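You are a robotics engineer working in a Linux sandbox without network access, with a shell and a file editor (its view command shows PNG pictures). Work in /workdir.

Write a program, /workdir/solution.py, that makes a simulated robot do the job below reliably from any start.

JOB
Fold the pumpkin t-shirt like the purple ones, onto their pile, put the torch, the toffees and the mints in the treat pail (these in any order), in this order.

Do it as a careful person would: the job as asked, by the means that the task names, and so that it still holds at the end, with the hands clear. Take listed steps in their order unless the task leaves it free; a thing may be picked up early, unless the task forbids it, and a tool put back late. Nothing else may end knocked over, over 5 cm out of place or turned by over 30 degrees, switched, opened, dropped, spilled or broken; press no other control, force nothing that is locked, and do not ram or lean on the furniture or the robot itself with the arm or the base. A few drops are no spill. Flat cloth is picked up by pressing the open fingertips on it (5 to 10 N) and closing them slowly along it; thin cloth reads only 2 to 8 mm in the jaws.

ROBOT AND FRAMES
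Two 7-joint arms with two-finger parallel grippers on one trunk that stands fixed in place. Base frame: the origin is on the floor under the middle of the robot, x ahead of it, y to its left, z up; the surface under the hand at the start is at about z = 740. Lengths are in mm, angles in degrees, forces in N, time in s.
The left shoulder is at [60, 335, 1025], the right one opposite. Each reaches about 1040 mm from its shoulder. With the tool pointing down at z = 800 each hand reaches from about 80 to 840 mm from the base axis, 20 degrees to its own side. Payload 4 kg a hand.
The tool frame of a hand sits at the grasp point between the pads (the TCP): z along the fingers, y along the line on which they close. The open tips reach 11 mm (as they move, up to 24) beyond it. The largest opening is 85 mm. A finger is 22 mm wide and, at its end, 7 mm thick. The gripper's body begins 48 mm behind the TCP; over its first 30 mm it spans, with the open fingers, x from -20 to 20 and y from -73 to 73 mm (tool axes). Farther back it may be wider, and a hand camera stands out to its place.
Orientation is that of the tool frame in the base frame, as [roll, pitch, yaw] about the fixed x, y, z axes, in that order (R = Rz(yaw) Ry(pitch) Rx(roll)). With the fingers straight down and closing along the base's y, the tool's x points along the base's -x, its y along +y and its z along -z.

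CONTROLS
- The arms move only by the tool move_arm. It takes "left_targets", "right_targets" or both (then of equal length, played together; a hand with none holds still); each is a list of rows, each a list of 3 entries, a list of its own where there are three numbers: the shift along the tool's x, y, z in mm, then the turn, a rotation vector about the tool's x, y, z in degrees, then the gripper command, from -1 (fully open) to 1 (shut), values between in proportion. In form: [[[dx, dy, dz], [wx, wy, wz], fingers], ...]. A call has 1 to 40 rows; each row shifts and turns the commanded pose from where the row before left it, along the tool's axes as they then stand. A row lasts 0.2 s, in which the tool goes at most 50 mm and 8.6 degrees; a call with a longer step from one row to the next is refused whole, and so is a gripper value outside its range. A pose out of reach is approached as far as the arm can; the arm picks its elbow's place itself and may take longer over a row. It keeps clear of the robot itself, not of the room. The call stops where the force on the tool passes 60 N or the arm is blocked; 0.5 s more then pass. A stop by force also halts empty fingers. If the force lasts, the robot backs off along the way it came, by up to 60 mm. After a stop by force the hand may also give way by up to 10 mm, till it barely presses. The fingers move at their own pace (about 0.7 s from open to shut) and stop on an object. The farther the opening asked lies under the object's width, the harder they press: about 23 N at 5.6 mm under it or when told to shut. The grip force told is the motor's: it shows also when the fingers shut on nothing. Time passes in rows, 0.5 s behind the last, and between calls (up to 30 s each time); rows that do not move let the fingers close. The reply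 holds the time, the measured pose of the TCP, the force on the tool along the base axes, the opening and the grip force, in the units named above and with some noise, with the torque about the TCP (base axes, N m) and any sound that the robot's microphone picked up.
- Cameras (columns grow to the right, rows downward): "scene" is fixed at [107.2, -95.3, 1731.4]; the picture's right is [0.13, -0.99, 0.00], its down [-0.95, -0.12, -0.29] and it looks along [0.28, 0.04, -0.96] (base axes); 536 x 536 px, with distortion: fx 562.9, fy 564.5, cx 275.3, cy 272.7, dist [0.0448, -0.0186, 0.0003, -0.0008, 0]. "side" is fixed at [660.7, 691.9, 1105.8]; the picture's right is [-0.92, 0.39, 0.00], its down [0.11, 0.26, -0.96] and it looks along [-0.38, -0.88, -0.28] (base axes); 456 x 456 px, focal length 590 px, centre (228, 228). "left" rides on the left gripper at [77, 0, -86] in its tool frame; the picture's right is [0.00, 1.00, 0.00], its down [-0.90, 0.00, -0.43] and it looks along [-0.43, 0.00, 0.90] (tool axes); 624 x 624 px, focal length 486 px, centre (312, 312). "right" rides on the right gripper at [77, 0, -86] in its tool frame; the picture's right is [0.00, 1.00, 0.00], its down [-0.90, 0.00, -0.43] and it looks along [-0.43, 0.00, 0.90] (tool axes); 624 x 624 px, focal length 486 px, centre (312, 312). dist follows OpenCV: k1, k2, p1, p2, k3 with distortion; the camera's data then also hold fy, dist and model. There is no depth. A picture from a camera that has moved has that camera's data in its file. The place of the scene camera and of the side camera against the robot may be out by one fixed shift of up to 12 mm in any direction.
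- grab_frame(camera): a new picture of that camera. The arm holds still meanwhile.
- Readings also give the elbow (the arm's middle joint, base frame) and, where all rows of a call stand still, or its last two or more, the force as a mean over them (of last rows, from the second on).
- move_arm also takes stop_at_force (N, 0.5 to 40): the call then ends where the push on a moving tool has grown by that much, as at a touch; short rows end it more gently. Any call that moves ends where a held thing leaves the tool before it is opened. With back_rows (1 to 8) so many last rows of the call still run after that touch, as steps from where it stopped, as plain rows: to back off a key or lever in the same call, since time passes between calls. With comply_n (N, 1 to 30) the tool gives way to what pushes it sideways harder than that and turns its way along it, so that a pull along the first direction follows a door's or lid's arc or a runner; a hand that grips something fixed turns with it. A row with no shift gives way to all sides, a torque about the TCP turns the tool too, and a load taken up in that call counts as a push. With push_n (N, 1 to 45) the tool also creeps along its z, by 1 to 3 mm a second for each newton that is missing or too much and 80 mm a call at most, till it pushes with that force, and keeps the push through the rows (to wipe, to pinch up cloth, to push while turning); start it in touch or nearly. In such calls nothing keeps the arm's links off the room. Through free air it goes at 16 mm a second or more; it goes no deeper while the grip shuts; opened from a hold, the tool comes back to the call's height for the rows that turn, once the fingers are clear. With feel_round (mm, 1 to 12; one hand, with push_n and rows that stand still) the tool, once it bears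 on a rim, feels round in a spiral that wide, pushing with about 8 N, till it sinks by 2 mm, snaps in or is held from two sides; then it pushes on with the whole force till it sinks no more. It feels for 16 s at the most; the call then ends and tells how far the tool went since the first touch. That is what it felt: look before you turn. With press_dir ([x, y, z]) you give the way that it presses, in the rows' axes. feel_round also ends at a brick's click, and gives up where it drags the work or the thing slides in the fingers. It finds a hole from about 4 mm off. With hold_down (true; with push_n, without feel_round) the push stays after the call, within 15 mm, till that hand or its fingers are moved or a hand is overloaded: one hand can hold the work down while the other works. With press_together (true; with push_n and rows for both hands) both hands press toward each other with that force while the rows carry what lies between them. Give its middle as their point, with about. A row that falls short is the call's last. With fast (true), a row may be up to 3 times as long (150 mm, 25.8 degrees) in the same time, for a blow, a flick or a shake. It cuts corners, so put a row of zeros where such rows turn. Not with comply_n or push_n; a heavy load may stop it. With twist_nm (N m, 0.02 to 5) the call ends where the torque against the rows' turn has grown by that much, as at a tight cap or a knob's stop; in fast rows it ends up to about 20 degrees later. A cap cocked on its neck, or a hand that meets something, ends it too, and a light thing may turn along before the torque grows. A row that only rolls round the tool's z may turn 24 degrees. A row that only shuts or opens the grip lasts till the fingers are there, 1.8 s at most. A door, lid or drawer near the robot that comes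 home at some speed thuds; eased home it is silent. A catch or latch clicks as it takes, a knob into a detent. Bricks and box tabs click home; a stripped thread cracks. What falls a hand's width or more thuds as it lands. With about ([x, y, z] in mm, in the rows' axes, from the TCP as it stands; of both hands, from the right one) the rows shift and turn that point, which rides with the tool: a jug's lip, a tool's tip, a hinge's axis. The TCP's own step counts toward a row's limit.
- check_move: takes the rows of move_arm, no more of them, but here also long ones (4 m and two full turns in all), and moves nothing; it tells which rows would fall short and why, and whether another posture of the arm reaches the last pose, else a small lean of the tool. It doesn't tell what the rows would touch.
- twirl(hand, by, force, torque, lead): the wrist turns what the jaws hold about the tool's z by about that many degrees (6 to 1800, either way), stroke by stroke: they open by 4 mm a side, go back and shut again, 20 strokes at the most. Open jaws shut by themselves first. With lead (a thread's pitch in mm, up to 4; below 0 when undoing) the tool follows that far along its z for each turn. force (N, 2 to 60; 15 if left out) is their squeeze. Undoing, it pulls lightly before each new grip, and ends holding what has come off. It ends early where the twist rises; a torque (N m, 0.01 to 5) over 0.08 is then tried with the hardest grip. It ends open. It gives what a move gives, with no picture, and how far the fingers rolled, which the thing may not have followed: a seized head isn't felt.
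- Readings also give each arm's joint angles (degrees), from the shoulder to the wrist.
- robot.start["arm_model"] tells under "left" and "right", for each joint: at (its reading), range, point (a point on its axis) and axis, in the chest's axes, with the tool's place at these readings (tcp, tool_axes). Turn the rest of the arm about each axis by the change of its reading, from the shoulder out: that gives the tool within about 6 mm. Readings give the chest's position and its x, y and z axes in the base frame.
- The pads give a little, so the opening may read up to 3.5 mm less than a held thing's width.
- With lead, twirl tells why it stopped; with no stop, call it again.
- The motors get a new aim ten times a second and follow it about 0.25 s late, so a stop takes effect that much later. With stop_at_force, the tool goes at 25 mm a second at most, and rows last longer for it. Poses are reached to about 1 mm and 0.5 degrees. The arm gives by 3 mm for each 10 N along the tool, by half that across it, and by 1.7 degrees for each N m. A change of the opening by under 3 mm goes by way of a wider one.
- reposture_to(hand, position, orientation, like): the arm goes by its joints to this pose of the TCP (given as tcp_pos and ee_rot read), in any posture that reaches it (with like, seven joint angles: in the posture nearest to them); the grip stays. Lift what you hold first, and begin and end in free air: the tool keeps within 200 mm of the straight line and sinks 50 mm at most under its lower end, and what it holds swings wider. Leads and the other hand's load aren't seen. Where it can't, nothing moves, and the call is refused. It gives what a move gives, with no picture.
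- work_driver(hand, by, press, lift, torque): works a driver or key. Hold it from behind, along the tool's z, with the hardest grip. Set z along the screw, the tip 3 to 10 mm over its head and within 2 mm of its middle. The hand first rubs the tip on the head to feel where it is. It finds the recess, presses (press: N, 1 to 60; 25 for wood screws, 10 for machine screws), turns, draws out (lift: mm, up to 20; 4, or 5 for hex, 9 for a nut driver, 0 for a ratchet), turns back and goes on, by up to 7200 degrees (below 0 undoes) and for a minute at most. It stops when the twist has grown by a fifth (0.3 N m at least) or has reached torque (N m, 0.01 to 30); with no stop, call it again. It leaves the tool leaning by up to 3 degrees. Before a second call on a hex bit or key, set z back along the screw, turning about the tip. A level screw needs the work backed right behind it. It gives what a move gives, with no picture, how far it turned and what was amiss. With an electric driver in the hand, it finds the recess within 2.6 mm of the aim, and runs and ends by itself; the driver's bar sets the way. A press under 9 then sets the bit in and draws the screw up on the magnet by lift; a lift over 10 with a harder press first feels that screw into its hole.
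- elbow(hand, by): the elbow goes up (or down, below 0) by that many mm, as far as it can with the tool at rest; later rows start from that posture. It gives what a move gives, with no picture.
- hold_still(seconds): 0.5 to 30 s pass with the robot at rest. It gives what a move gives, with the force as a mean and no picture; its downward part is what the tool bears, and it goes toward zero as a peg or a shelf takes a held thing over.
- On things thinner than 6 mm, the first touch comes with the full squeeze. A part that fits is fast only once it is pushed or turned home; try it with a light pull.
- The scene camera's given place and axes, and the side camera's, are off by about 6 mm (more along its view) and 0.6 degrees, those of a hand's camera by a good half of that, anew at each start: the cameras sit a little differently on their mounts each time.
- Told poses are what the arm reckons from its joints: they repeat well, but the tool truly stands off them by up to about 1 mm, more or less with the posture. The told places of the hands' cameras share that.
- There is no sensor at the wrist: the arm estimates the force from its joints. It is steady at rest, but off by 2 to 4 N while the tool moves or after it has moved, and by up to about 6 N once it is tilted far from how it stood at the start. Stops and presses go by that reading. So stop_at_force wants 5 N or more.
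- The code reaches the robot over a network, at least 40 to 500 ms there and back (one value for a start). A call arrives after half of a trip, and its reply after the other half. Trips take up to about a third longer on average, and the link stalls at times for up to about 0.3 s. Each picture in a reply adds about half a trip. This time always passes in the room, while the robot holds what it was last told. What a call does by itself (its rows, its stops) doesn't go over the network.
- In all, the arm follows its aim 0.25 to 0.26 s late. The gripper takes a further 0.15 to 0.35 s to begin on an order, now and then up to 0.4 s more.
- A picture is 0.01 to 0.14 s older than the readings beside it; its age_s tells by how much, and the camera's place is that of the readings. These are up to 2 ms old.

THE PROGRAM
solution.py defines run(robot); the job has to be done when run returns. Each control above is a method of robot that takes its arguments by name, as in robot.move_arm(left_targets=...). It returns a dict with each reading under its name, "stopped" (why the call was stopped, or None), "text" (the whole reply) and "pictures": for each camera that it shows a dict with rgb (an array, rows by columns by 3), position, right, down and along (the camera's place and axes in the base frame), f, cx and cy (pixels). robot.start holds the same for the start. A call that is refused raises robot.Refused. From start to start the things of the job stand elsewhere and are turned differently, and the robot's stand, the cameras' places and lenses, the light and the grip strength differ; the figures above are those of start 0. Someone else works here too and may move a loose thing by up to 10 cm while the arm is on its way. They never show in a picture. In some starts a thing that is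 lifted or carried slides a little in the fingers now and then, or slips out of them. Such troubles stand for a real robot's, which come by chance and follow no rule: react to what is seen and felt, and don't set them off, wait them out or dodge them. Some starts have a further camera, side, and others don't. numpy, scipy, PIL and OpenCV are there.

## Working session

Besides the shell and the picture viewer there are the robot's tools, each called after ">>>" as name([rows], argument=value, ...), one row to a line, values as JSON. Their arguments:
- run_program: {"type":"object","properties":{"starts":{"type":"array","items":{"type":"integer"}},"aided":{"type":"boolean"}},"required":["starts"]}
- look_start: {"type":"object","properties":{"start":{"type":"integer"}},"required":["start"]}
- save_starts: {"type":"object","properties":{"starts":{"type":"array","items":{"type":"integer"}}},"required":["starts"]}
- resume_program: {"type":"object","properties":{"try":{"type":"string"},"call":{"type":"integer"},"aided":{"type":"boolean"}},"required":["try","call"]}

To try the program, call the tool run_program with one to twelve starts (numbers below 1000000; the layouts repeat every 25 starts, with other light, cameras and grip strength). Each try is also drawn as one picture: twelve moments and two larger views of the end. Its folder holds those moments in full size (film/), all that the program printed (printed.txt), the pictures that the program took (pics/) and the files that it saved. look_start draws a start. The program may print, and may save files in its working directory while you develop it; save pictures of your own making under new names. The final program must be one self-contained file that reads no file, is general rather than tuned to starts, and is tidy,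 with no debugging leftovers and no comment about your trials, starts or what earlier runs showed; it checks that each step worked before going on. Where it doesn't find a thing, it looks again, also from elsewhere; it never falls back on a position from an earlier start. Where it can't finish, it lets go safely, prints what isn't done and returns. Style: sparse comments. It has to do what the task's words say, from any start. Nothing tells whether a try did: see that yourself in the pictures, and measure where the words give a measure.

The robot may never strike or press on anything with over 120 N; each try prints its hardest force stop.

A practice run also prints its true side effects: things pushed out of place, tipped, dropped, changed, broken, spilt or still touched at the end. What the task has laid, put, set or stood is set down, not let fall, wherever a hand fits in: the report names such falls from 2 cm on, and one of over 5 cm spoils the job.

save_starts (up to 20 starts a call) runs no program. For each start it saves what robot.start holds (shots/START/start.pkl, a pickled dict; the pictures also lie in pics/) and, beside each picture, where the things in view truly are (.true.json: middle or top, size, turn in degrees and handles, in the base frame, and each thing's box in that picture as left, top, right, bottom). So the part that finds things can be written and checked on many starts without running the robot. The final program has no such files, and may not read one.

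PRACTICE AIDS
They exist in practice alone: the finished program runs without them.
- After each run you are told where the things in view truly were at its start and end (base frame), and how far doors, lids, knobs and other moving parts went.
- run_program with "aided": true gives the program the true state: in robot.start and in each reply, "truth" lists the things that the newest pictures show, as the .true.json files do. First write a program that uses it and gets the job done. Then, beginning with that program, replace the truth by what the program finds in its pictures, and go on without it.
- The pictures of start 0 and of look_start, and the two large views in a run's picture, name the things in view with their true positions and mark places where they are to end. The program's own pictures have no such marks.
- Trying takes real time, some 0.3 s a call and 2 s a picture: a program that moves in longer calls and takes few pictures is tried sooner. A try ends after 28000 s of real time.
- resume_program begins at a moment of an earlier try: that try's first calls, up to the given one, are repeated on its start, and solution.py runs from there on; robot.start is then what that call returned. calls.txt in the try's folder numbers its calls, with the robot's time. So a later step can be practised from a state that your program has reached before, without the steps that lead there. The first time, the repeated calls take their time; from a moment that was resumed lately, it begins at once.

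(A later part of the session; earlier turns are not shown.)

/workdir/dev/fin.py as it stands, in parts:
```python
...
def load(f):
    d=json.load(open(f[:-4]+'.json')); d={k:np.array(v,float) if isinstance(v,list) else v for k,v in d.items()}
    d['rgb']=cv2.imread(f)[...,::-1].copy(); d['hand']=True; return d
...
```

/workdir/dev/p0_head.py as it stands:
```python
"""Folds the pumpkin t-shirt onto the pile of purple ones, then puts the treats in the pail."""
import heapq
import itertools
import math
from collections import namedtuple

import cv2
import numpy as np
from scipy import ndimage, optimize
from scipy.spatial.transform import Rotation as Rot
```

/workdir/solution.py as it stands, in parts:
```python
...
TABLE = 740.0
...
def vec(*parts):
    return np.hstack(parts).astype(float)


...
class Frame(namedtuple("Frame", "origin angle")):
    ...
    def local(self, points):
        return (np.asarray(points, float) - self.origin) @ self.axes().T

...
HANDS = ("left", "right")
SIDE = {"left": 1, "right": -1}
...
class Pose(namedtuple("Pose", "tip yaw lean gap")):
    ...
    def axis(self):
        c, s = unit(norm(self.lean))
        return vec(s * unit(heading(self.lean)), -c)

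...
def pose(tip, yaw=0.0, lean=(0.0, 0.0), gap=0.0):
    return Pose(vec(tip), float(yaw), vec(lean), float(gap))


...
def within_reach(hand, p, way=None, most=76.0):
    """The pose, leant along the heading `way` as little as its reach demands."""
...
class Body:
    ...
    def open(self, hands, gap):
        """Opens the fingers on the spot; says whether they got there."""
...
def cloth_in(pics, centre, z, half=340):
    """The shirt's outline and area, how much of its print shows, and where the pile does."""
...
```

View /workdir/viz/m2.png

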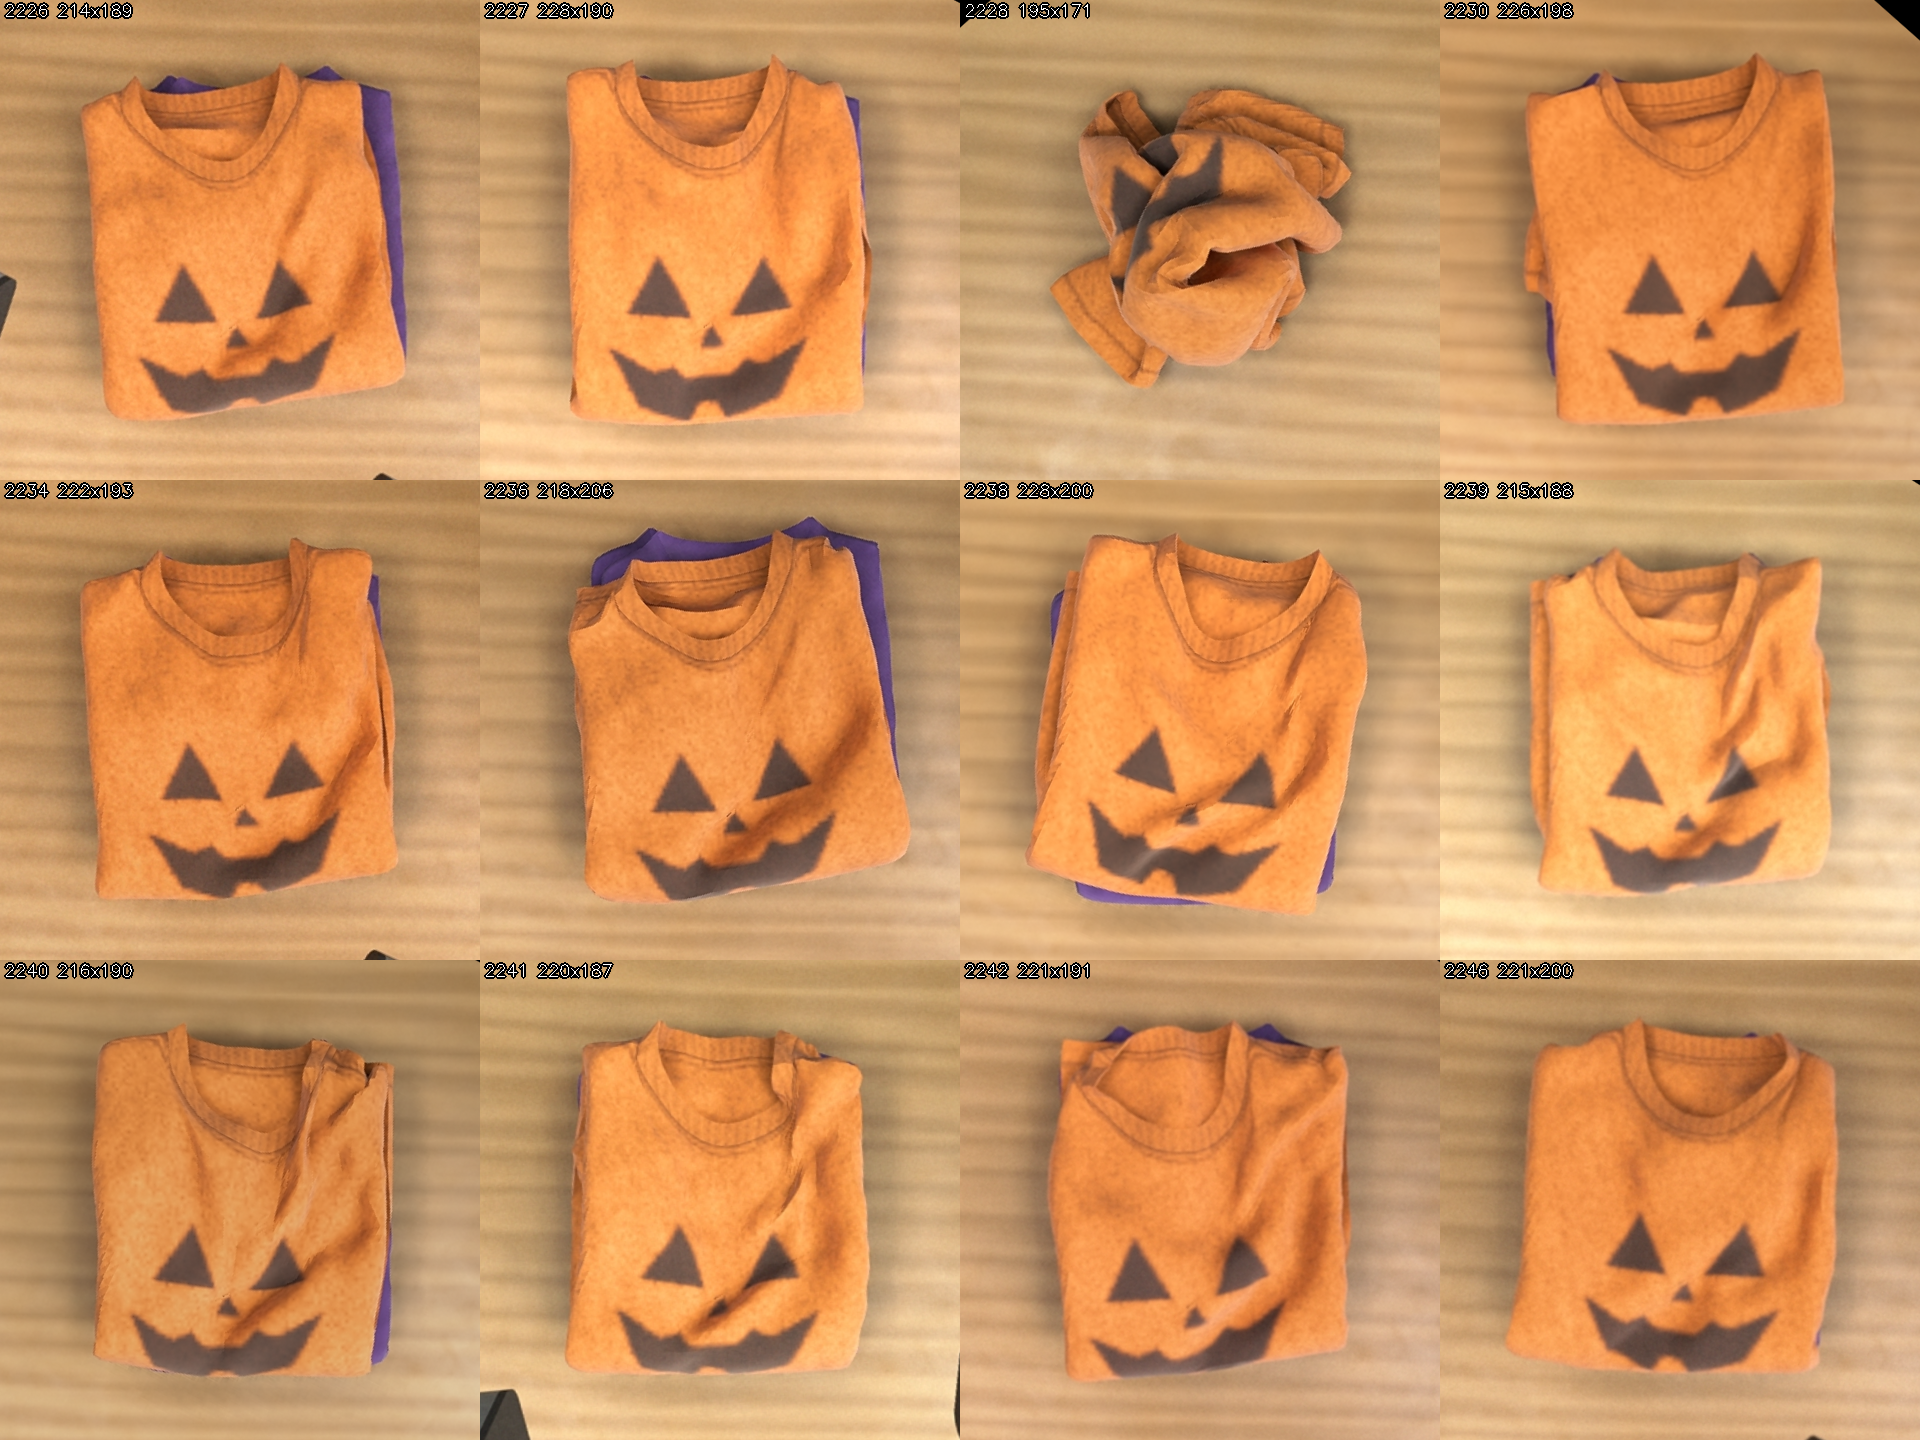

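```bash
cd /workdir; cat > dev/t_edges.py <<'E'
import sys; sys.argv=['x','0']
exec(open('/workdir/dev/fin.py').read().split("if __name__=='__main__':\n    rows")[0])
T={'045_start2226':(179,556,-600,-86),'045_start2236':(236,456,-749,-85),'045_start2238':(191,505,-537,-88),'045_start2239':(205,555,-637,-89),'045_start2240':(219,455,-539,-88),'045_start2242':(234,455,-636,-88),
'040_start2197':(178,555,-636,-88),'040_start2199':(182,455,-539,-88),'040_start2200':(208,506,-698,-87),'040_start2207':(235,506,-590,-88),'040_start2210':(216,506,-697,-86),'040_start2212':(136,505,-535,-89),'040_start2223':(166,456,-546,-86)}
for r,(n,x,y,a) in T.items():
    p=load(f'/workdir/runs/{r}/pics/{n}_right.png'); cl=cloth_in([p],axis(p,795),792,260)
    fr=Frame(vec(x,y),a+90); o=fr.local(cl.outline); pu=fr.local(cl.purple) if len(cl.purple)>100 else None
    print(r,'far,left',(o.max(0)-(114.5,94.5)).round(),'near,right',(o.min(0)+(114.5,94.5)).round(), 'purple',len(cl.purple), None if pu is None else (np.percentile(pu,99.5,axis=0).round(),np.percentile(pu,.5,axis=0).round()))
E
python3 dev/t_edges.py; cat > dev/t_lay.py <<'E'
exec(open('/workdir/solution.py').read())
def ok(x,y,half,yaw,st):
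    try:
        for h in HANDS: within_reach(h, pose((x + st[0], y + SIDE[h] * half, TABLE + st[1]), -SIDE[h] * yaw,(st[2], -SIDE[h] * yaw / 6)), 0)
        return True
    except Failed: return False
for name,yaw,hs,sts in (('hem',85,(100,130,150,160,170,185),((100, 465, 20), (-100, 465, 20), (-60, 390, 20), (60, 350, 20), (375, 65, 5), (436, 12, 0))),('sleeve',0,(100,150,205,215),((125, 420, 30), (-20, 420, 20), (-10, 380, 20), (370, 80, 20), (390, 10, 10)))):
    for st in sts:
        for x in (325,332,345,375,430):
            bad=[(y,h) for y in range(-230,231,10) for h in hs if not ok(x,y,h,yaw,st)]
            if bad: print(name,st,x,len(bad),bad[:4],bad[-4:])
E
python3 dev/t_lay.py; grep -n "WORK_HALF_WIDTH =" dev/p3_room.py; sed -n 100,110p runs/045_start2228/calls.txt
```

```text
045_start2226 far,left [-16.  18.] near,right [-3. 16.] purple 1995 (array([94., 60.]), array([-78., -84.]))
045_start2236 far,left [-18.  24.] near,right [-15.   8.] purple 2902 (array([102.,  96.]), array([-29., -84.]))
045_start2238 far,left [ 6. 14.] near,right [ -5. -15.] purple 595 (array([84., 87.]), array([-111.,  -84.]))
045_start2239 far,left [-6.  4.] near,right [7. 4.] purple 0 None
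045_start2240 far,left [ 2. 11.] near,right [9. 7.] purple 370 (array([-44., -68.]), array([-99., -80.]))
045_start2242 far,left [-14.   6.] near,right [-7.  5.] purple 220 (array([99., 59.]), array([ 87., -51.]))
040_start2197 far,left [-4. -2.] near,right [ 6. -3.] purple 0 None
040_start2199 far,left [ 8. 12.] near,right [ 13. -13.] purple 464 (array([-99.,  68.]), array([-107.,  -58.]))
040_start2200 far,left [-1. 17.] near,right [ 7. 18.] purple 756 (array([ 84., -71.]), array([-88., -80.]))
040_start2207 far,left [ 7. 18.] near,right [ 1. -3.] purple 0 None
040_start2210 far,left [-14.  24.] near,right [-2.  7.] purple 127 (array([99., 70.]), array([88., 50.]))
040_start2212 far,left [-8. -5.] near,right [6. 2.] purple 527 (array([83., 90.]), array([-110.,   -4.]))
040_start2223 far,left [-12.   9.] near,right [-8. -3.] purple 187 (array([99., 92.]), array([ 28., -46.]))
hem (-100, 465, 20) 325 84 [(-230, 100), (-230, 130), (-230, 150), (-230, 160)] [(230, 150), (230, 160), (230, 170), (230, 185)]
hem (-100, 465, 20) 332 70 [(-230, 100), (-230, 130), (-230, 150), (-230, 160)] [(230, 150), (230, 160), (230, 170), (230, 185)]
hem (-100, 465, 20) 345 38 [(-230, 130), (-230, 150), (-230, 160), (-230, 170)] [(230, 150), (230, 160), (230, 170), (230, 185)]
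6:WORK_HALF_WIDTH = 285.0
100 206.8 s move_arm
101 208.0 s move_arm
102 209.5 s move_arm
103 212.9 s move_arm
104 214.1 s move_arm
105 215.9 s move_arm
106 217.1 s move_arm
107 218.8 s move_arm
108 222.8 s move_arm
```

```bash
cd /workdir; cmp solution.py dev/final_d.py && echo same; wc -l dev/p*.py solution.py; cat dev/p4_shirt.py
```

```text
same
    11 dev/p0_head.py
   267 dev/p1_motion.py
   215 dev/p2_vision.py
   407 dev/p3_room.py
   446 dev/p4_shirt.py
    38 dev/p5_run.py
    11 dev/pk.py
  1384 solution.py
  2779 total
# ---------------------------------------------------------------- the shirt's outline

# A flat shirt: how far its top edge lies behind the collar's peaks, by distance from its middle.
TOP_EDGE = ([0, 25, 42, 52, 68, 90, 130], [13, 11, 4, -1, 13, 24, 41])
FLAT_AREA, FLAT_LENGTH, PRINT_AREA = 149000.0, 447.0, 2700.0
FOLDED = vec(229, 189)
CLOTH, PILE_TOP = TABLE + 2.0, TABLE + PILE_HEIGHT
# The height of the hand that draws the folded shirt, by the way it has still to go.
ALONG_TABLE = ([0, 15], [12, 22])
ONTO_PILE = ([0, 15, 55, 110, 200, 300], [55, 67, 102, 122, 122, 22])
Packet = namedtuple("Packet", "frame size cloth")


def cuff_of(outline):
    """A frame on the heap's clearest cuff, a straight stretch between two sharp corners."""
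    found = []
    for angle in range(0, 360, 2):
        frame = Frame(outline[0], angle)
        o = frame.local(outline)
        edge, band = (o[o[:, 1] < o[:, 1].min() + depth, 0] for depth in (8, 24))
        length = 2 * len(np.unique(edge // 2))
        found.append((min(length, 90) - 2 * (np.ptp(band) - length), Frame(frame.world(edge.min(), o[:, 1].min() + 2), angle)))
    return max(found, key=lambda f: f[0])[1]


def edge_at(o, across, toward):
    """The outline's point at this second coordinate, on the edge that faces `toward`."""
    return furthest(o[abs(o[:, 1] - across) < 2.5], toward)


def side_between(o, first, last, side):
    """How far the outline reaches to this side between two first coordinates."""
    return furthest(o[(o[:, 0] > first) & (o[:, 0] < last)], side * 90)[1]


def collar_of(outline):
    """A frame at the collar of a shirt laid out away from the robot, with its first axis toward the hem."""
    frame = Frame(outline.mean(0), 0.0)
    for _ in range(3):
        o = frame.local(outline)
        along = o[:, 0].max() - np.arange(50, 155, 5)
        slope, offset = np.polyfit(along, [side_between(o, s - 2, s + 2, 1) + side_between(o, s - 2, s + 2, -1) for s in along], 1) / 2
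        frame = Frame(frame.world(0, offset), np.clip(frame.angle + math.degrees(math.atan(slope)), -35, 35))
    o = frame.local(outline)
    peaks = np.array([furthest(o, 180 + side * 13) for side in (1, -1)])
    plain = 55 < norm(peaks[0] - peaks[1]) < 125 and abs(peaks[:, 1].mean()) < 50
    collar = peaks.mean(0) if plain else vec(o[:, 0].min(), 0)
    hem = np.mean([furthest(o, side * 45) for side in (1, -1)], 0)
    return Frame(frame.world(collar), frame.angle + heading(hem - collar))


def hem_corners(o):
    return [furthest(o, side * 48) for side in (1, -1)]


def unevenness(frame, cloth):
    """How much the shirt's outline differs from that of one that lies flat and face down."""
    o = frame.local(cloth.outline)
    across = np.arange(-120, 121, 4)
    top = np.array([o[abs(o[:, 1] - t) < 2, 0].min(initial=200.0) for t in across]) - np.interp(abs(across), *TOP_EDGE)
    shoulders = np.std(top - np.polyfit(across, top, 1)[0] * across)
    sleeves = min(o[:, 1].max(), -o[:, 1].min())
    flaws = [(FLAT_AREA - cloth.area) / 1000, 2 * (shoulders - 4), (200 - sleeves) / 3, (FLAT_LENGTH - 7 - o[:, 0].max()) / 2,
             (290 - norm(np.subtract(*hem_corners(o)))) / 2, (cloth.printed - 150) / 10]
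    return sum(max(flaw, 0.0) for flaw in flaws)


def packet_of(cloth):
    middle, _, angle = cv2.minAreaRect(cloth.outline.astype(np.float32))
    frame = Frame(vec(middle), wrap(angle, 90))
    return Packet(frame, np.ptp(frame.local(cloth.outline), axis=0), cloth)


# ---------------------------------------------------------------- folding

def pinch_pose(hand, point, yaw, tilt=0.0, z=CLOTH):
    """A pose that puts both fingertips on the point: it leans only across the closing line."""
    for turn in (0, 12, -12, 24, -24, 36, -36):
        try:
            return within_reach(hand, pose(vec(point, z), yaw + turn, unit(yaw + turn) * tilt), yaw + turn, 55.0)
        except Failed:
            continue
    raise Failed(f"the {hand} hand cannot reach the shirt")


class Shirt:
    """Spreads the shirt face down with its collar at `area`, folds it and draws it onto the pile."""

    def __init__(self, room, area):
        self.room, self.body = room, room.body
        self.x, self.y = area

    def look(self, z=CLOTH):
        """Looks down on the work area with both hands' cameras."""
        body, centre, cloth = self.body, vec(self.x + 220, self.y), None
        body.rise(HANDS, OVERHEAD)
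        for height in (480, 540, 560):
            body.travel({h: look_pose(h, centre + (0, SIDE[h] * 110), height, -SIDE[h] * 90) for h in HANDS})
            cloth = cloth_in([body.picture(h) for h in HANDS], centre, z)
            if cloth and (abs(cloth.outline - centre) < (0.58 * height, 330)).all():
                break
            if cloth:
                centre = (cloth.outline.min(0) + cloth.outline.max(0)) / 2
        if not cloth:
            raise Failed("the shirt is not in view")
        return cloth

    def look_at(self, place, z):
        self.room.use("right")
        self.body.rise(["right"], OVERHEAD)
        self.body.travel({"right": look_pose("right", place, 430, above=5)})
        return cloth_in([self.body.picture("right")], place, z, 260)

    def approach(self, at, opening, in_turn=False, crossing=None):
        """Brings the hands over their spots, a crossing one from its own side; says whether they got there."""
        hover = {h: within_reach(h, p.but(tip=vec(p.tip[:2] - 70 * (h == crossing) * unit(p.yaw), OVERHEAD), gap=opening))
                 for h, p in at.items()}
        try:
            if not in_turn:
                self.body.travel(hover)
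            for hand in hover if in_turn else ():
                self.body.travel({hand: hover[hand]})
                self.body.keep_elbow_out(hand)
        except Failed:
            return False
        return True

    def pinch(self, at, middle, opening, tries=4, **how):
        """Presses the open fingertips on the cloth and shuts them along it; an empty hand tries again nearer the middle."""
        if not self.approach(at, opening, **how):
            return False
        body, empty = self.body, list(at)
        for again in range(tries):
            wide = opening + 4 * again
            spots = {h: at[h].but(gap=wide).moved(3.5 * again * unit(heading(middle - at[h].tip[:2])), 0) for h in empty}

            def pressed(gap):
                corners = {h: 7 * unit(norm(p.lean))[1] + 4 * (1 - unit(norm(p.lean))[0]) for h, p in spots.items()}
                return {h: p.but(gap=gap).moved(0, 0, corners[h] - 4.6 - again + tip_reach(gap) - TIP) for h, p in spots.items()}
            over, near = ({h: p.moved(0, 0, z) for h, p in spots.items()} for z in (30 if again else 60, 8))
            if body.move(over, near, {**pressed(wide), "rows": 2}, pressed(0.0), pressed(0.0)):
                empty = [h for h in empty if not 1.75 < body.gap(h) < 25.0]
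            if not empty:
                return True
            body.move({h: body.aim[h].moved(0, 0, 10) for h in empty})
            body.open(empty, wide)
        self.release(list(at), opening)
        return False

    def holding(self, hands):
        return all(self.body.gap(h) > 0.6 for h in hands)

    def nearest(self, legs):
        return int(np.argmin([sum(p.distance(self.body.aim[h]) for h, p in leg.items()) for leg in legs]))

    def carry(self, *legs, step=46.0):
        """Moves the pinched cloth through the legs, and goes on more slowly after a jolt that has passed."""
        body, hands = self.body, list(legs[0])
        jolted = not body.move(*legs, step=step) and "passed its limit" in str(body.state["stopped"])
        if jolted and self.holding(hands) and all(norm(body.state[h + "_wrist_force"]) < 8.0 for h in hands):
            body.move(*legs[self.nearest(legs):], step=step / 2)

    def release(self, hands, gap, back=0.0):
        body = self.body
        body.open(hands, gap)
        away = {h: body.aim[h].but(tip=body.aim[h].tip - back * body.aim[h].axis()) for h in hands}
        body.move(away, {h: within_reach(h, p.moved(0, 0, 80)) for h, p in away.items()})

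    def heap_grips(self):
        """Finds the heap, and the tips of the two sleeves that stick out of it."""
        room = self.room
        for _ in range(4):
            cloth = self.look_at(room.heap, CLOTH + 1) if room.heap is not None else None
            if not cloth:
                room.survey()
                continue
            before, room.heap = room.heap, (cloth.outline.min(0) + cloth.outline.max(0)) / 2
            if norm(room.heap - before) < 60:
                break
        else:
            raise Failed("the shirt cannot be found")
        cuff = cuff_of(cloth.outline)
        inward = cuff.angle + 90
        grips = [(cuff.world(21, 14), inward, 20.0, CLOTH + 0.5),
                 (furthest(cloth.outline, inward + 5) + 7 * unit(inward + 135), inward + 45, 0.0, CLOTH)]
        grips.sort(key=lambda grip: grip[0] @ unit(115))
        return {h: pinch_pose(h, point, wrap(yaw, 180), tilt, z) for h, (point, yaw, tilt, z) in zip(("right", "left"), grips)}

    def lay(self, half, yaw, *stations):
        """Carries the hanging shirt through stations (ahead of the collar's place, height, lean), and lets go."""
        def both(ahead, z, lean):
            return {h: within_reach(h, pose((self.x + ahead, self.y + SIDE[h] * half, TABLE + z), -SIDE[h] * yaw,
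                                            (lean, -SIDE[h] * yaw / 6)), 0) for h in HANDS}
        lifted = {h: within_reach(h, self.body.aim[h].moved(0, 0, 80)) for h in HANDS}
        self.carry(lifted, *(both(*station) for station in stations[:2]))
        self.carry(*(both(*station) for station in stations[2:]))
        self.release(HANDS, 30.0)

    def lay_by_sleeves(self, at, middle, half):
        """Hangs the shirt from its sleeves, and draws it out over the table with the hem trailing."""
        if not self.pinch(at, middle, 40.0, in_turn=True):
            return False
        self.lay(half, 0, (125, 420, 30), (-20, 420, 20), (-10, 380, 20), (370, 80, 20), (390, 10, 10))
        return True

    def lay_by_hem(self, frame, outline):
        """Hangs the shirt from the corners of its hem, and turns it over while it lays it out."""
        o = frame.local(outline)
        spots = [frame.world(edge_at(o, corner[1] - side * 12, 0) - (7, 0)) for side, corner in zip((1, -1), hem_corners(o))]
        at = {h: pinch_pose(h, p, -SIDE[h] * 85, 12.0, CLOTH + 0.5) for h, p in zip(HANDS, spots[::-1])}
        if not self.pinch(at, outline.mean(0), 35.0):
            return False
        half = max(norm(self.body.aim["left"].tip - self.body.aim["right"].tip) / 2 + 10, 100.0)
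        self.lay(half, 85, (100, 465, 20), (-100, 465, 20), (-60, 390, 20), (60, 350, 20), (375, 65, 5), (436, 12, 0))
        return True

    def spread(self, sleeve_hangs):
        """Hangs the shirt by its sleeves and by its hem in turn, until it lies flat and face down."""
        for turn in range(16):
            cloth = self.look()
            middle = cloth.outline.mean(0)
            frame = Frame(vec(cloth.outline[:, 0].max(), middle[1]), 180.0) if sleeve_hangs else collar_of(cloth.outline)
            o = frame.local(cloth.outline)
            if sleeve_hangs:
                hem = np.subtract(*hem_corners(o))
                if sleeve_hangs > 1 or 270 < norm(hem) < 335 and abs(hem[0]) < 110 and o[:, 0].max() > 280:
                    if self.lay_by_hem(frame, cloth.outline):
                        sleeve_hangs = 0
                    continue
            elif unevenness(frame, cloth) < 6.0 + 1.5 * turn:
                return frame, cloth.outline
            cuffs = [frame.world(furthest(o[o[:, 0] < 200], side * 105) + (3, -side * 6)) for side in (1, -1)]
            at = {h: pinch_pose(h, p, wrap(frame.angle, 180)) for h, p in zip(HANDS, sorted(cuffs, key=lambda p: -p[1]))}
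            if self.lay_by_sleeves(at, middle, np.clip(norm(np.subtract(*cuffs)) / 2 - 5, 100, 215)):
                sleeve_hangs += 1
        raise Failed("the shirt does not come to lie flat")

    def fold_side(self, frame, outline, side, lean_across, hem_edge, top_edge):
        """One hand takes the hem's corner and the other the sleeve; both swing over the crease."""
        o = frame.local(outline)
        corner = edge_at(o, furthest(o, side * 45)[1] - side * 19, 0) - (5, 0)
        cuff = furthest(o[o[:, 0] < 200], side * 112) - (0, side * 4)
        crossed = side * frame.world(corner)[1] > 60
        far, near = HANDS[::side if crossed else -side]
        across = frame.angle - SIDE[near] * 90
        # For each hand: its spot, its yaw, its first lean and its last.
        parts = {far: (corner, frame.angle, 15.0, 30 * unit(frame.angle + side * 90)),
                 near: (cuff, across, lean_across * crossed, 45 * unit(across))}
        at = {h: pinch_pose(h, frame.world(spot), yaw, tilt) for h, (spot, yaw, tilt, _) in parts.items() if side * spot[1] > 108}
        if len(at) == 1:
            self.room.use(*at)
        if not at or not self.pinch(at, outline.mean(0), 30.0, in_turn=True, crossing=near if crossed else None):
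            return
        # A turned-up cuff unrolls from a thin pinch, and stays rolled in a thick one.
        turned_up = side * side_between(o, 150, 170, side) < 197
        sleeve = np.interp(self.body.gap(near), (2.1, 3.2), (194, 145)) if turned_up else 167
        ends = {far: 2 * hem_edge + 6 - side * corner[1], near: 2 * top_edge - min(sleeve, side * cuff[1] + 10)}
        legs = []
        for angle in range(30, 181, 30):
            legs.append({})
            for hand, p in at.items():
                (along, start), _, _, lean = parts[hand]
                flap = (side * start - 4 - min(ends[hand], 66)) / 2
                c, s = flap * unit(angle)
                tip = vec(frame.world(along, start - side * (4 + flap - c)), CLOTH + 2 + 0.6 * s + 14 * min(angle / 90, 1))
                legs[-1][hand] = within_reach(hand, p.but(tip=tip, lean=p.lean + (lean - p.lean) * angle / 180))
        self.carry(*legs, step=30.0)
        self.release(list(at), 28.0, back=25.0)

    def fold_half(self, frame, outline, depth):
        """Swings the shoulders over onto the hem, and leaves the lower half a little proud on the right."""
        o = frame.local(outline)
        end = np.median([edge_at(o, t, 0)[0] for t in range(-60, 61, 20)])
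        first = o[:, 0].min()
        top, hem = ([side_between(o, *part, SIDE[h]) for h in HANDS] for part in ((first + 30, first + 80), (end - 80, end - 20)))
        shift, crease = np.mean(hem) - np.mean(top), (first + end) / 2 - 5
        shift += np.clip(hem[1] - top[1] + 4 - shift, 0, 10)
        half = np.clip(np.ptp(top) / 2 - 20, 56, 64)
        spots = {h: edge_at(o, np.mean(top) + SIDE[h] * half, 180) + (depth, 0) for h in HANDS}
        at = {h: pinch_pose(h, frame.world(p), frame.angle - SIDE[h] * 100, 27.0, CLOTH + 2.5) for h, p in spots.items()}
        if not self.pinch(at, outline.mean(0), 24.0 + 1.5 * depth, tries=1):
            return
        legs = []
        for angle in (20, 45, 70, 95, 120, 145, 165, 180):
            legs.append({})
            for hand, (along, across) in spots.items():
                c, s = (crease - along) * unit(angle)
                tip = vec(frame.world(crease - c, across + (shift + SIDE[hand] * 3) * angle / 180),
                          CLOTH + 4 + 0.75 * s + 16 * min(angle / 90, 1))
                legs[-1][hand] = within_reach(hand, at[hand].but(tip=tip), frame.angle)
        self.carry(*legs, step=40.0)
        if not self.holding(HANDS):
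            # One hand alone would twist the fold, so it lays the top half back.
            self.body.move(*legs[:self.nearest(legs)][::-1], {h: p.moved(-8 * unit(frame.angle), 8) for h, p in at.items()}, step=40.0)
        self.release(HANDS, 26.0, back=25.0)

    def fold_sides(self, frame, outline):
        """Folds the right side in, and then the left one so that the width comes right."""
        edges = (89.0, 81.0)
        for side in (-1, 1):
            for lean_across in (25.0, 32.0, 40.0):
                self.fold_side(frame, outline, side, lean_across, *edges)
                outline = self.look(CLOTH + 2).outline
                o = frame.local(outline)
                if max(side * o[:, 1]) < 125:
                    break
            else:
                break
            edges = np.clip([171 + side_between(o, 340, 420, side), 170 + side_between(o, 60, 140, side)], (76, 80), 92)
        return outline

    def fold_top(self, frame, outline):
        """Tries the half fold until the shirt no longer lies as it did."""
        area = cv2.contourArea(outline.astype(np.float32))
        for depth in (14, 16, 13, 18, 15, 12):
            self.fold_half(frame, outline, depth)
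            cloth = self.look(CLOTH + 3)
            outline = cloth.outline
            if cloth.area < 0.9 * area:
                break
        return packet_of(cloth)

    def straighten(self, frame, strip, packet):
        """Draws a top half that lies askew back over the lower one, by the shoulder that does not overhang."""
        o, lower = frame.local(packet.cloth.outline), frame.local(strip)
        end = o[:, 0].max()
        edges = {side: side_between(o, end - 90, end, side) for side in (1, -1)}
        over = {side: side * (edge - side_between(lower, end - 100, end - 50, side) - 6) for side, edge in edges.items()}
        side = max(over, key=over.get)
        if packet.size[1] < FOLDED[1] + 9 or over[side] < 15:
            return packet
        hand = HANDS[side > 0]
        spot = edge_at(o, edges[side] - side * 135, 0) - (32, 0)
        at = pinch_pose(hand, frame.world(spot), frame.angle, 15.0, CLOTH + 9)
        self.room.use(hand)
        if self.pinch({hand: at}, packet.frame.origin, 28.0):
            shift = -side * over[side] * unit(frame.angle + 90)
            self.carry(*({hand: within_reach(hand, at.moved(part * shift, z))} for part, z in ((0.1, 30), (1.1, 30), (1.1, 8))), step=15.0)
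            self.release([hand], 28.0, back=25.0)
        return packet_of(self.look(CLOTH + 3))

    def pick_up(self):
        if not any(self.lay_by_sleeves(self.heap_grips(), self.room.heap, 205.0) for _ in range(3)):
            raise Failed("the shirt cannot be picked up")
        self.room.heap = None

    def fold(self):
        """Folds both sides in and the top half over, or spreads the shirt anew; returns where the folded shirt lies."""
        collar_away = True
        for again in range(4):
            frame, outline = self.spread(sleeve_hangs=int(collar_away))
            outline = self.fold_sides(frame, outline)
            collar_away = False
            if 145 < np.ptp(frame.local(outline)[:, 1]) < 210 + 15 * again:
                packet = self.straighten(frame, outline, self.fold_top(frame, outline))
                if packet.cloth.printed > PRINT_AREA / 3 and abs(packet.size - FOLDED).max() < 32 + 10 * again:
                    return packet.cloth.outline.mean(0)
                collar_away = packet.size[0] < 330
        raise Failed("the shirt does not stay folded")

    def holds_both_halves(self, held, outward):
        """Lifts the gripped edge a little: the grip has to stay thick, with no cloth left on the table below it."""
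        self.body.move({"right": within_reach("right", held.moved(-25 * unit(outward), 45))}, step=20.0)
        pic = self.body.picture("right")
        below = [vec(Frame(held.tip[:2], outward).world(*p), CLOTH + 2) for p in itertools.product((2, -1, -4), (-6, 0, 6))]
        u, v = np.clip(project(pic, below), 0, len(pic["rgb"]) - 1).astype(int).T
        return self.body.gap("right") > 3.2 and colours(pic)["shirt"][v, u].mean() < 0.3

    def tow(self, packet, goal, edge, level, heights, scoop, opening=46.0, check=False):
        """Draws the folded shirt to the goal by one edge; to scoop, one fingertip pins it while the other closes in."""
        body, hand = self.body, "right"
        here, there = (Frame(f.origin, f.angle + edge) for f in (packet.frame, goal))
        rim = edge_at(here.local(packet.cloth.outline), 0, 0)[0]
        way = azimuth(hand, there.origin)
        yaw = way + wrap(here.angle + 90 - way, 180)
        last = within_reach(hand, pose(vec(there.world(rim, 0), level + 30), yaw), yaw)
        at = pinch_pose(hand, here.world(rim + 14 - opening / 2, 0), yaw, last.lean @ unit(yaw), level)
        at = at.moved(0, 0, 6 * unit(norm(at.lean))[1]).but(lean=at.lean - 10 * unit(here.angle))

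        def closed(gap):
            return at.opened(gap).moved(scoop * (gap - opening) / 2 * unit(here.angle), 0.09 * gap - 2 if scoop else 3)
        start, legs = closed(9).but(gap=0.0), []
        end = there.world(here.local(start.tip[:2]) + (9 * scoop, 0))
        finish, span = start.but(tip=vec(end, level), yaw=start.yaw + there.angle - here.angle), norm(end - start.tip[:2])
        for rest in [max(span - 15, span / 2)] + [r for r in heights[0][::-1] if r < max(span - 20, 1)]:
            p = start.toward(finish, 1 - rest / span)
            legs.append({hand: within_reach(hand, p.but(tip=vec(p.tip[:2], TABLE + np.interp(rest, *heights))))})
        body.travel({hand: within_reach(hand, at.but(tip=vec(at.tip[:2], OVERHEAD), gap=opening))})
        body.move(*({hand: closed(opening).moved(0, 0, z), "rows": 2} for z in (30, 0)),
                  *({hand: closed(gap)} for gap in np.arange(opening - 8, 11, -8)), {hand: start, "rows": 3})
        held = 2.0 < body.gap(hand) < 30.0
        if held and check and not self.holds_both_halves(start, here.angle):
            held = False
            body.move({hand: start.moved(-4 * unit(here.angle), 12)}, step=20.0)
        if held:
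            body.move(*legs, step=20.0)
        body.move({hand: body.aim[hand].but(gap=30.0).moved(10 * scoop * unit(there.angle), 0), "rows": 2})
        self.release([hand], 30.0, back=25.0)
        return held

    def packet_near(self, place, level):
        for _ in range(4):
            cloth = self.look_at(place, level + 10)
            if not cloth:
                self.room.survey()
                place, self.room.heap = place if self.room.heap is None else self.room.heap, None
            elif norm(cloth.outline.mean(0) - place) < 70:
                return packet_of(cloth)
            else:
                place = cloth.outline.mean(0)
        raise Failed("the folded shirt cannot be found")

    def pile_up(self, place):
        """Draws the folded shirt in line with the pile, then sideways onto it; says whether it lies neatly there."""
        misses = 0
        for _ in range(8):
            pile = self.room.locate("pile", "right")
            goal, packet = Frame(pile.place, wrap(pile.turn, 180)), self.packet_near(place, TABLE)
            line = goal._replace(angle=round(goal.angle, -1))
            ahead, aside = line.local(packet.frame.origin)
            opening = min(46.0 + 16 * misses, 78.0)
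            if aside > 300 and not -25 < ahead < 45:
                place = line.world(10, aside)
                misses += not self.tow(packet, line._replace(origin=place), 180 * (ahead > 0), TABLE, ALONG_TABLE, ahead < 0, opening)
                continue
            misses += not self.tow(packet, goal._replace(origin=goal.world(-3, 0)), -90, TABLE, ONTO_PILE, True, opening, misses < 3)
            place = self.body.aim["right"].tip[:2] + (0, 80)
            if norm(place - goal.origin) < 190:
                return self.square_up(place, goal)
        raise Failed("the shirt does not get onto the pile")

    def square_up(self, place, goal):
        """Corrects the folded shirt's place on the pile, whose top may have slid a little with it."""
        for again in range(3):
            packet = self.packet_near(place, PILE_TOP)
            slid = np.percentile(goal.local(packet.cloth.purple)[:, 1], 1) + 92 if len(packet.cloth.purple) > 400 else 0.0
            aim = Frame(goal.world(2, 0.7 * np.clip(slid, -25, 0)), goal.angle)
            o, off, place = aim.local(packet.cloth.outline), aim.local(packet.frame.origin), aim.origin
            edges, size = abs(vec(o.max(0) - FOLDED / 2, o.min(0) + FOLDED / 2)).max(), abs(packet.size - FOLDED).max()
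            if edges < 21 or abs(off).max() < 9 or size > 60 or again == 2:
                break
            try:
                self.tow(packet, aim, round(heading(-off) / 90) * 90, PILE_TOP + 7, ONTO_PILE, scoop=True)
            except Failed:
                break
        return max(edges, size) <= 25
```

```bash
cd /workdir; cat dev/t_lay.py; echo ------; cat dev/t_dry.py; echo -----; cat dev/final.sh; echo ----; cat dev/fin.py
```

```text
exec(open('/workdir/solution.py').read())
def ok(x,y,half,yaw,st):
    try:
        for h in HANDS: within_reach(h, pose((x + st[0], y + SIDE[h] * half, TABLE + st[1]), -SIDE[h] * yaw,(st[2], -SIDE[h] * yaw / 6)), 0)
        return True
    except Failed: return False
for name,yaw,hs,sts in (('hem',85,(100,130,150,160,170,185),((100, 465, 20), (-100, 465, 20), (-60, 390, 20), (60, 350, 20), (375, 65, 5), (436, 12, 0))),('sleeve',0,(100,150,205,215),((125, 420, 30), (-20, 420, 20), (-10, 380, 20), (370, 80, 20), (390, 10, 10)))):
    for st in sts:
        for x in (325,332,345,375,430):
            bad=[(y,h) for y in range(-230,231,10) for h in hs if not ok(x,y,h,yaw,st)]
            if bad: print(name,st,x,len(bad),bad[:4],bad[-4:])
------
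import sys,os,time; os.chdir('/tmp')
exec(''.join(open(f'/workdir/dev/{n}.py').read() for n in ('p0_head','p1_motion','p2_vision','p3_room','p4_shirt')))
np.set_printoptions(suppress=True, linewidth=200, precision=0)
class FB:
    def __init__(s): s.aim={h:pose((500,SIDE[h]*300,1000)) for h in HANDS}; s.log=[]
    def move(s,*legs,**k):
        for l in legs:
            for h in HANDS:
                if h in l: s.aim[h]=l[h]; s.log.append((h,l[h]))
        return True
    def travel(s,g): s.move(g)
    def rise(s,*a): pass
    def open(s,*a): return True
    def gap(s,h): return 3
    def keep_elbow_out(s,h): pass
Shirt.holds_both_halves=lambda *a:True
def poly(pts):
    pts=np.array(pts,float); return np.vstack([np.linspace(a,b,int(norm(b-a))+1) for a,b in zip(pts,np.roll(pts,-1,0))])
half=[(13,0),(11,25),(4,42),(-1,52),(13,68),(24,90),(41,130),(100,240),(185,200),(160,163),(445,158)]
mir=lambda h:[(s,-t) for s,t in h[::-1]]
sh_=[(13,0),(-1,52),(25,92),(445,92)]
flat,one,strip=poly(half+mir(half)),poly(half+mir(sh_)),poly(sh_+mir(sh_))
up=poly([(390,-200),(390,200),(300,200),(300,150),(40,150),(40,-150),(300,-150),(300,-200)])
pk=poly([(-110,-95),(110,-95),(110,95),(-110,95)])
for (x,y),pile in (((325,0),(555,-585)),((327,150),(555,-235)),((427,-155),(655,-835)),((427,0),(655,-535)),((325,-105),(455,-735)),((427,-75),(655,-735)),((325,0),(455,-835))):
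    b=FB(); r=Room(b); sh=Shirt(r,(x,y)); r.heap=vec(500,y)
    at=vec(x+25,y); looks=[up+(x,y),flat+at,up+(x,y),flat+at,one+at,strip+at,pk+at+(335,0)]; areas=[110000,120000,110000,148000,1,1,1]
    sh.look=lambda z=0:Cloth(looks.pop(0),areas.pop(0),2900*(not looks),[])
    sh.heap_grips=lambda:{h:pinch_pose(h,(500,y+SIDE[h]*60),0) for h in HANDS}
    seq=[pk+at+(335,0),pk+(pile[0]+15,y),pk+pile+(0,25),pk+pile+(-20,0),pk+pile]
    sh.look_at=lambda p,z:(look_pose("right", p, 430, above=5),Cloth(seq.pop(0),1,1,[]))[1]
    r.locate=lambda *a:namedtuple('T','place turn')(vec(pile),0.0)
    try:
        sh.pick_up(); p=sh.fold(); n=len(b.log); sh.pile_up(p); print(x,y,pile,'ok',len(looks),len(seq),max(norm(p.lean) for h,p in b.log[:n]), b.log[-4][1])
        if len(sys.argv)>1:
            for h,p in b.log[n:]: print(h,p)
            break
    except Failed as e: print(x,y,pile,e,len(looks),len(seq))
-----
cd /workdir; cat dev/p0_head.py dev/p1_motion.py dev/p2_vision.py dev/p3_room.py dev/p4_shirt.py dev/p5_run.py > solution.py; python3 -m py_compile solution.py; date
----
"""montage from a final build's pictures: the last look at the shirt on the pile, and the film's end view"""
import sys,os,glob,json; RUN=sys.argv[1]; KS=eval(sys.argv[2]) if len(sys.argv)>2 else None; sys.argv=['x']
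exec(open('/workdir/dev/cl.py').read().split("if __name__")[0])
def load(f):
    d=json.load(open(f[:-4]+'.json')); d={k:np.array(v,float) if isinstance(v,list) else v for k,v in d.items()}
    d['rgb']=cv2.imread(f)[...,::-1].copy(); d['hand']=True; return d
if __name__=='__main__':
    rows=[]
    for r in sorted(glob.glob(f'/workdir/runs/{RUN}_start*')):
        k=int(r.split('start')[-1])
        if KS and k not in KS: continue
        for f in sorted(glob.glob(r+'/pics/*right.png'))[::-1]:
            p=load(f)
            if abs(p['position'][2]-1170)>4: continue
            c=axis(p,795); cl=cloth_in([p],c,792,260)
            if cl and abs(cl.outline.mean(0)-c).max()<70 and cl.area<70000:
                m,s,a=cv2.minAreaRect(cl.outline.astype(np.float32)); fr=Frame(vec(m),wrap(a,90)); sz=np.ptp(fr.local(cl.outline),axis=0)
                print(k,os.path.basename(f),np.round(m),f'a{fr.angle:.1f}',sz.round())
                rows.append((f'{k} {sz[0]:.0f}x{sz[1]:.0f}',ortho([p],vec(m),792,150,480))); break
    cv2.imwrite('/workdir/viz/m2.png',mont([c[1] for c in rows],4,480,[c[0] for c in rows]))
```

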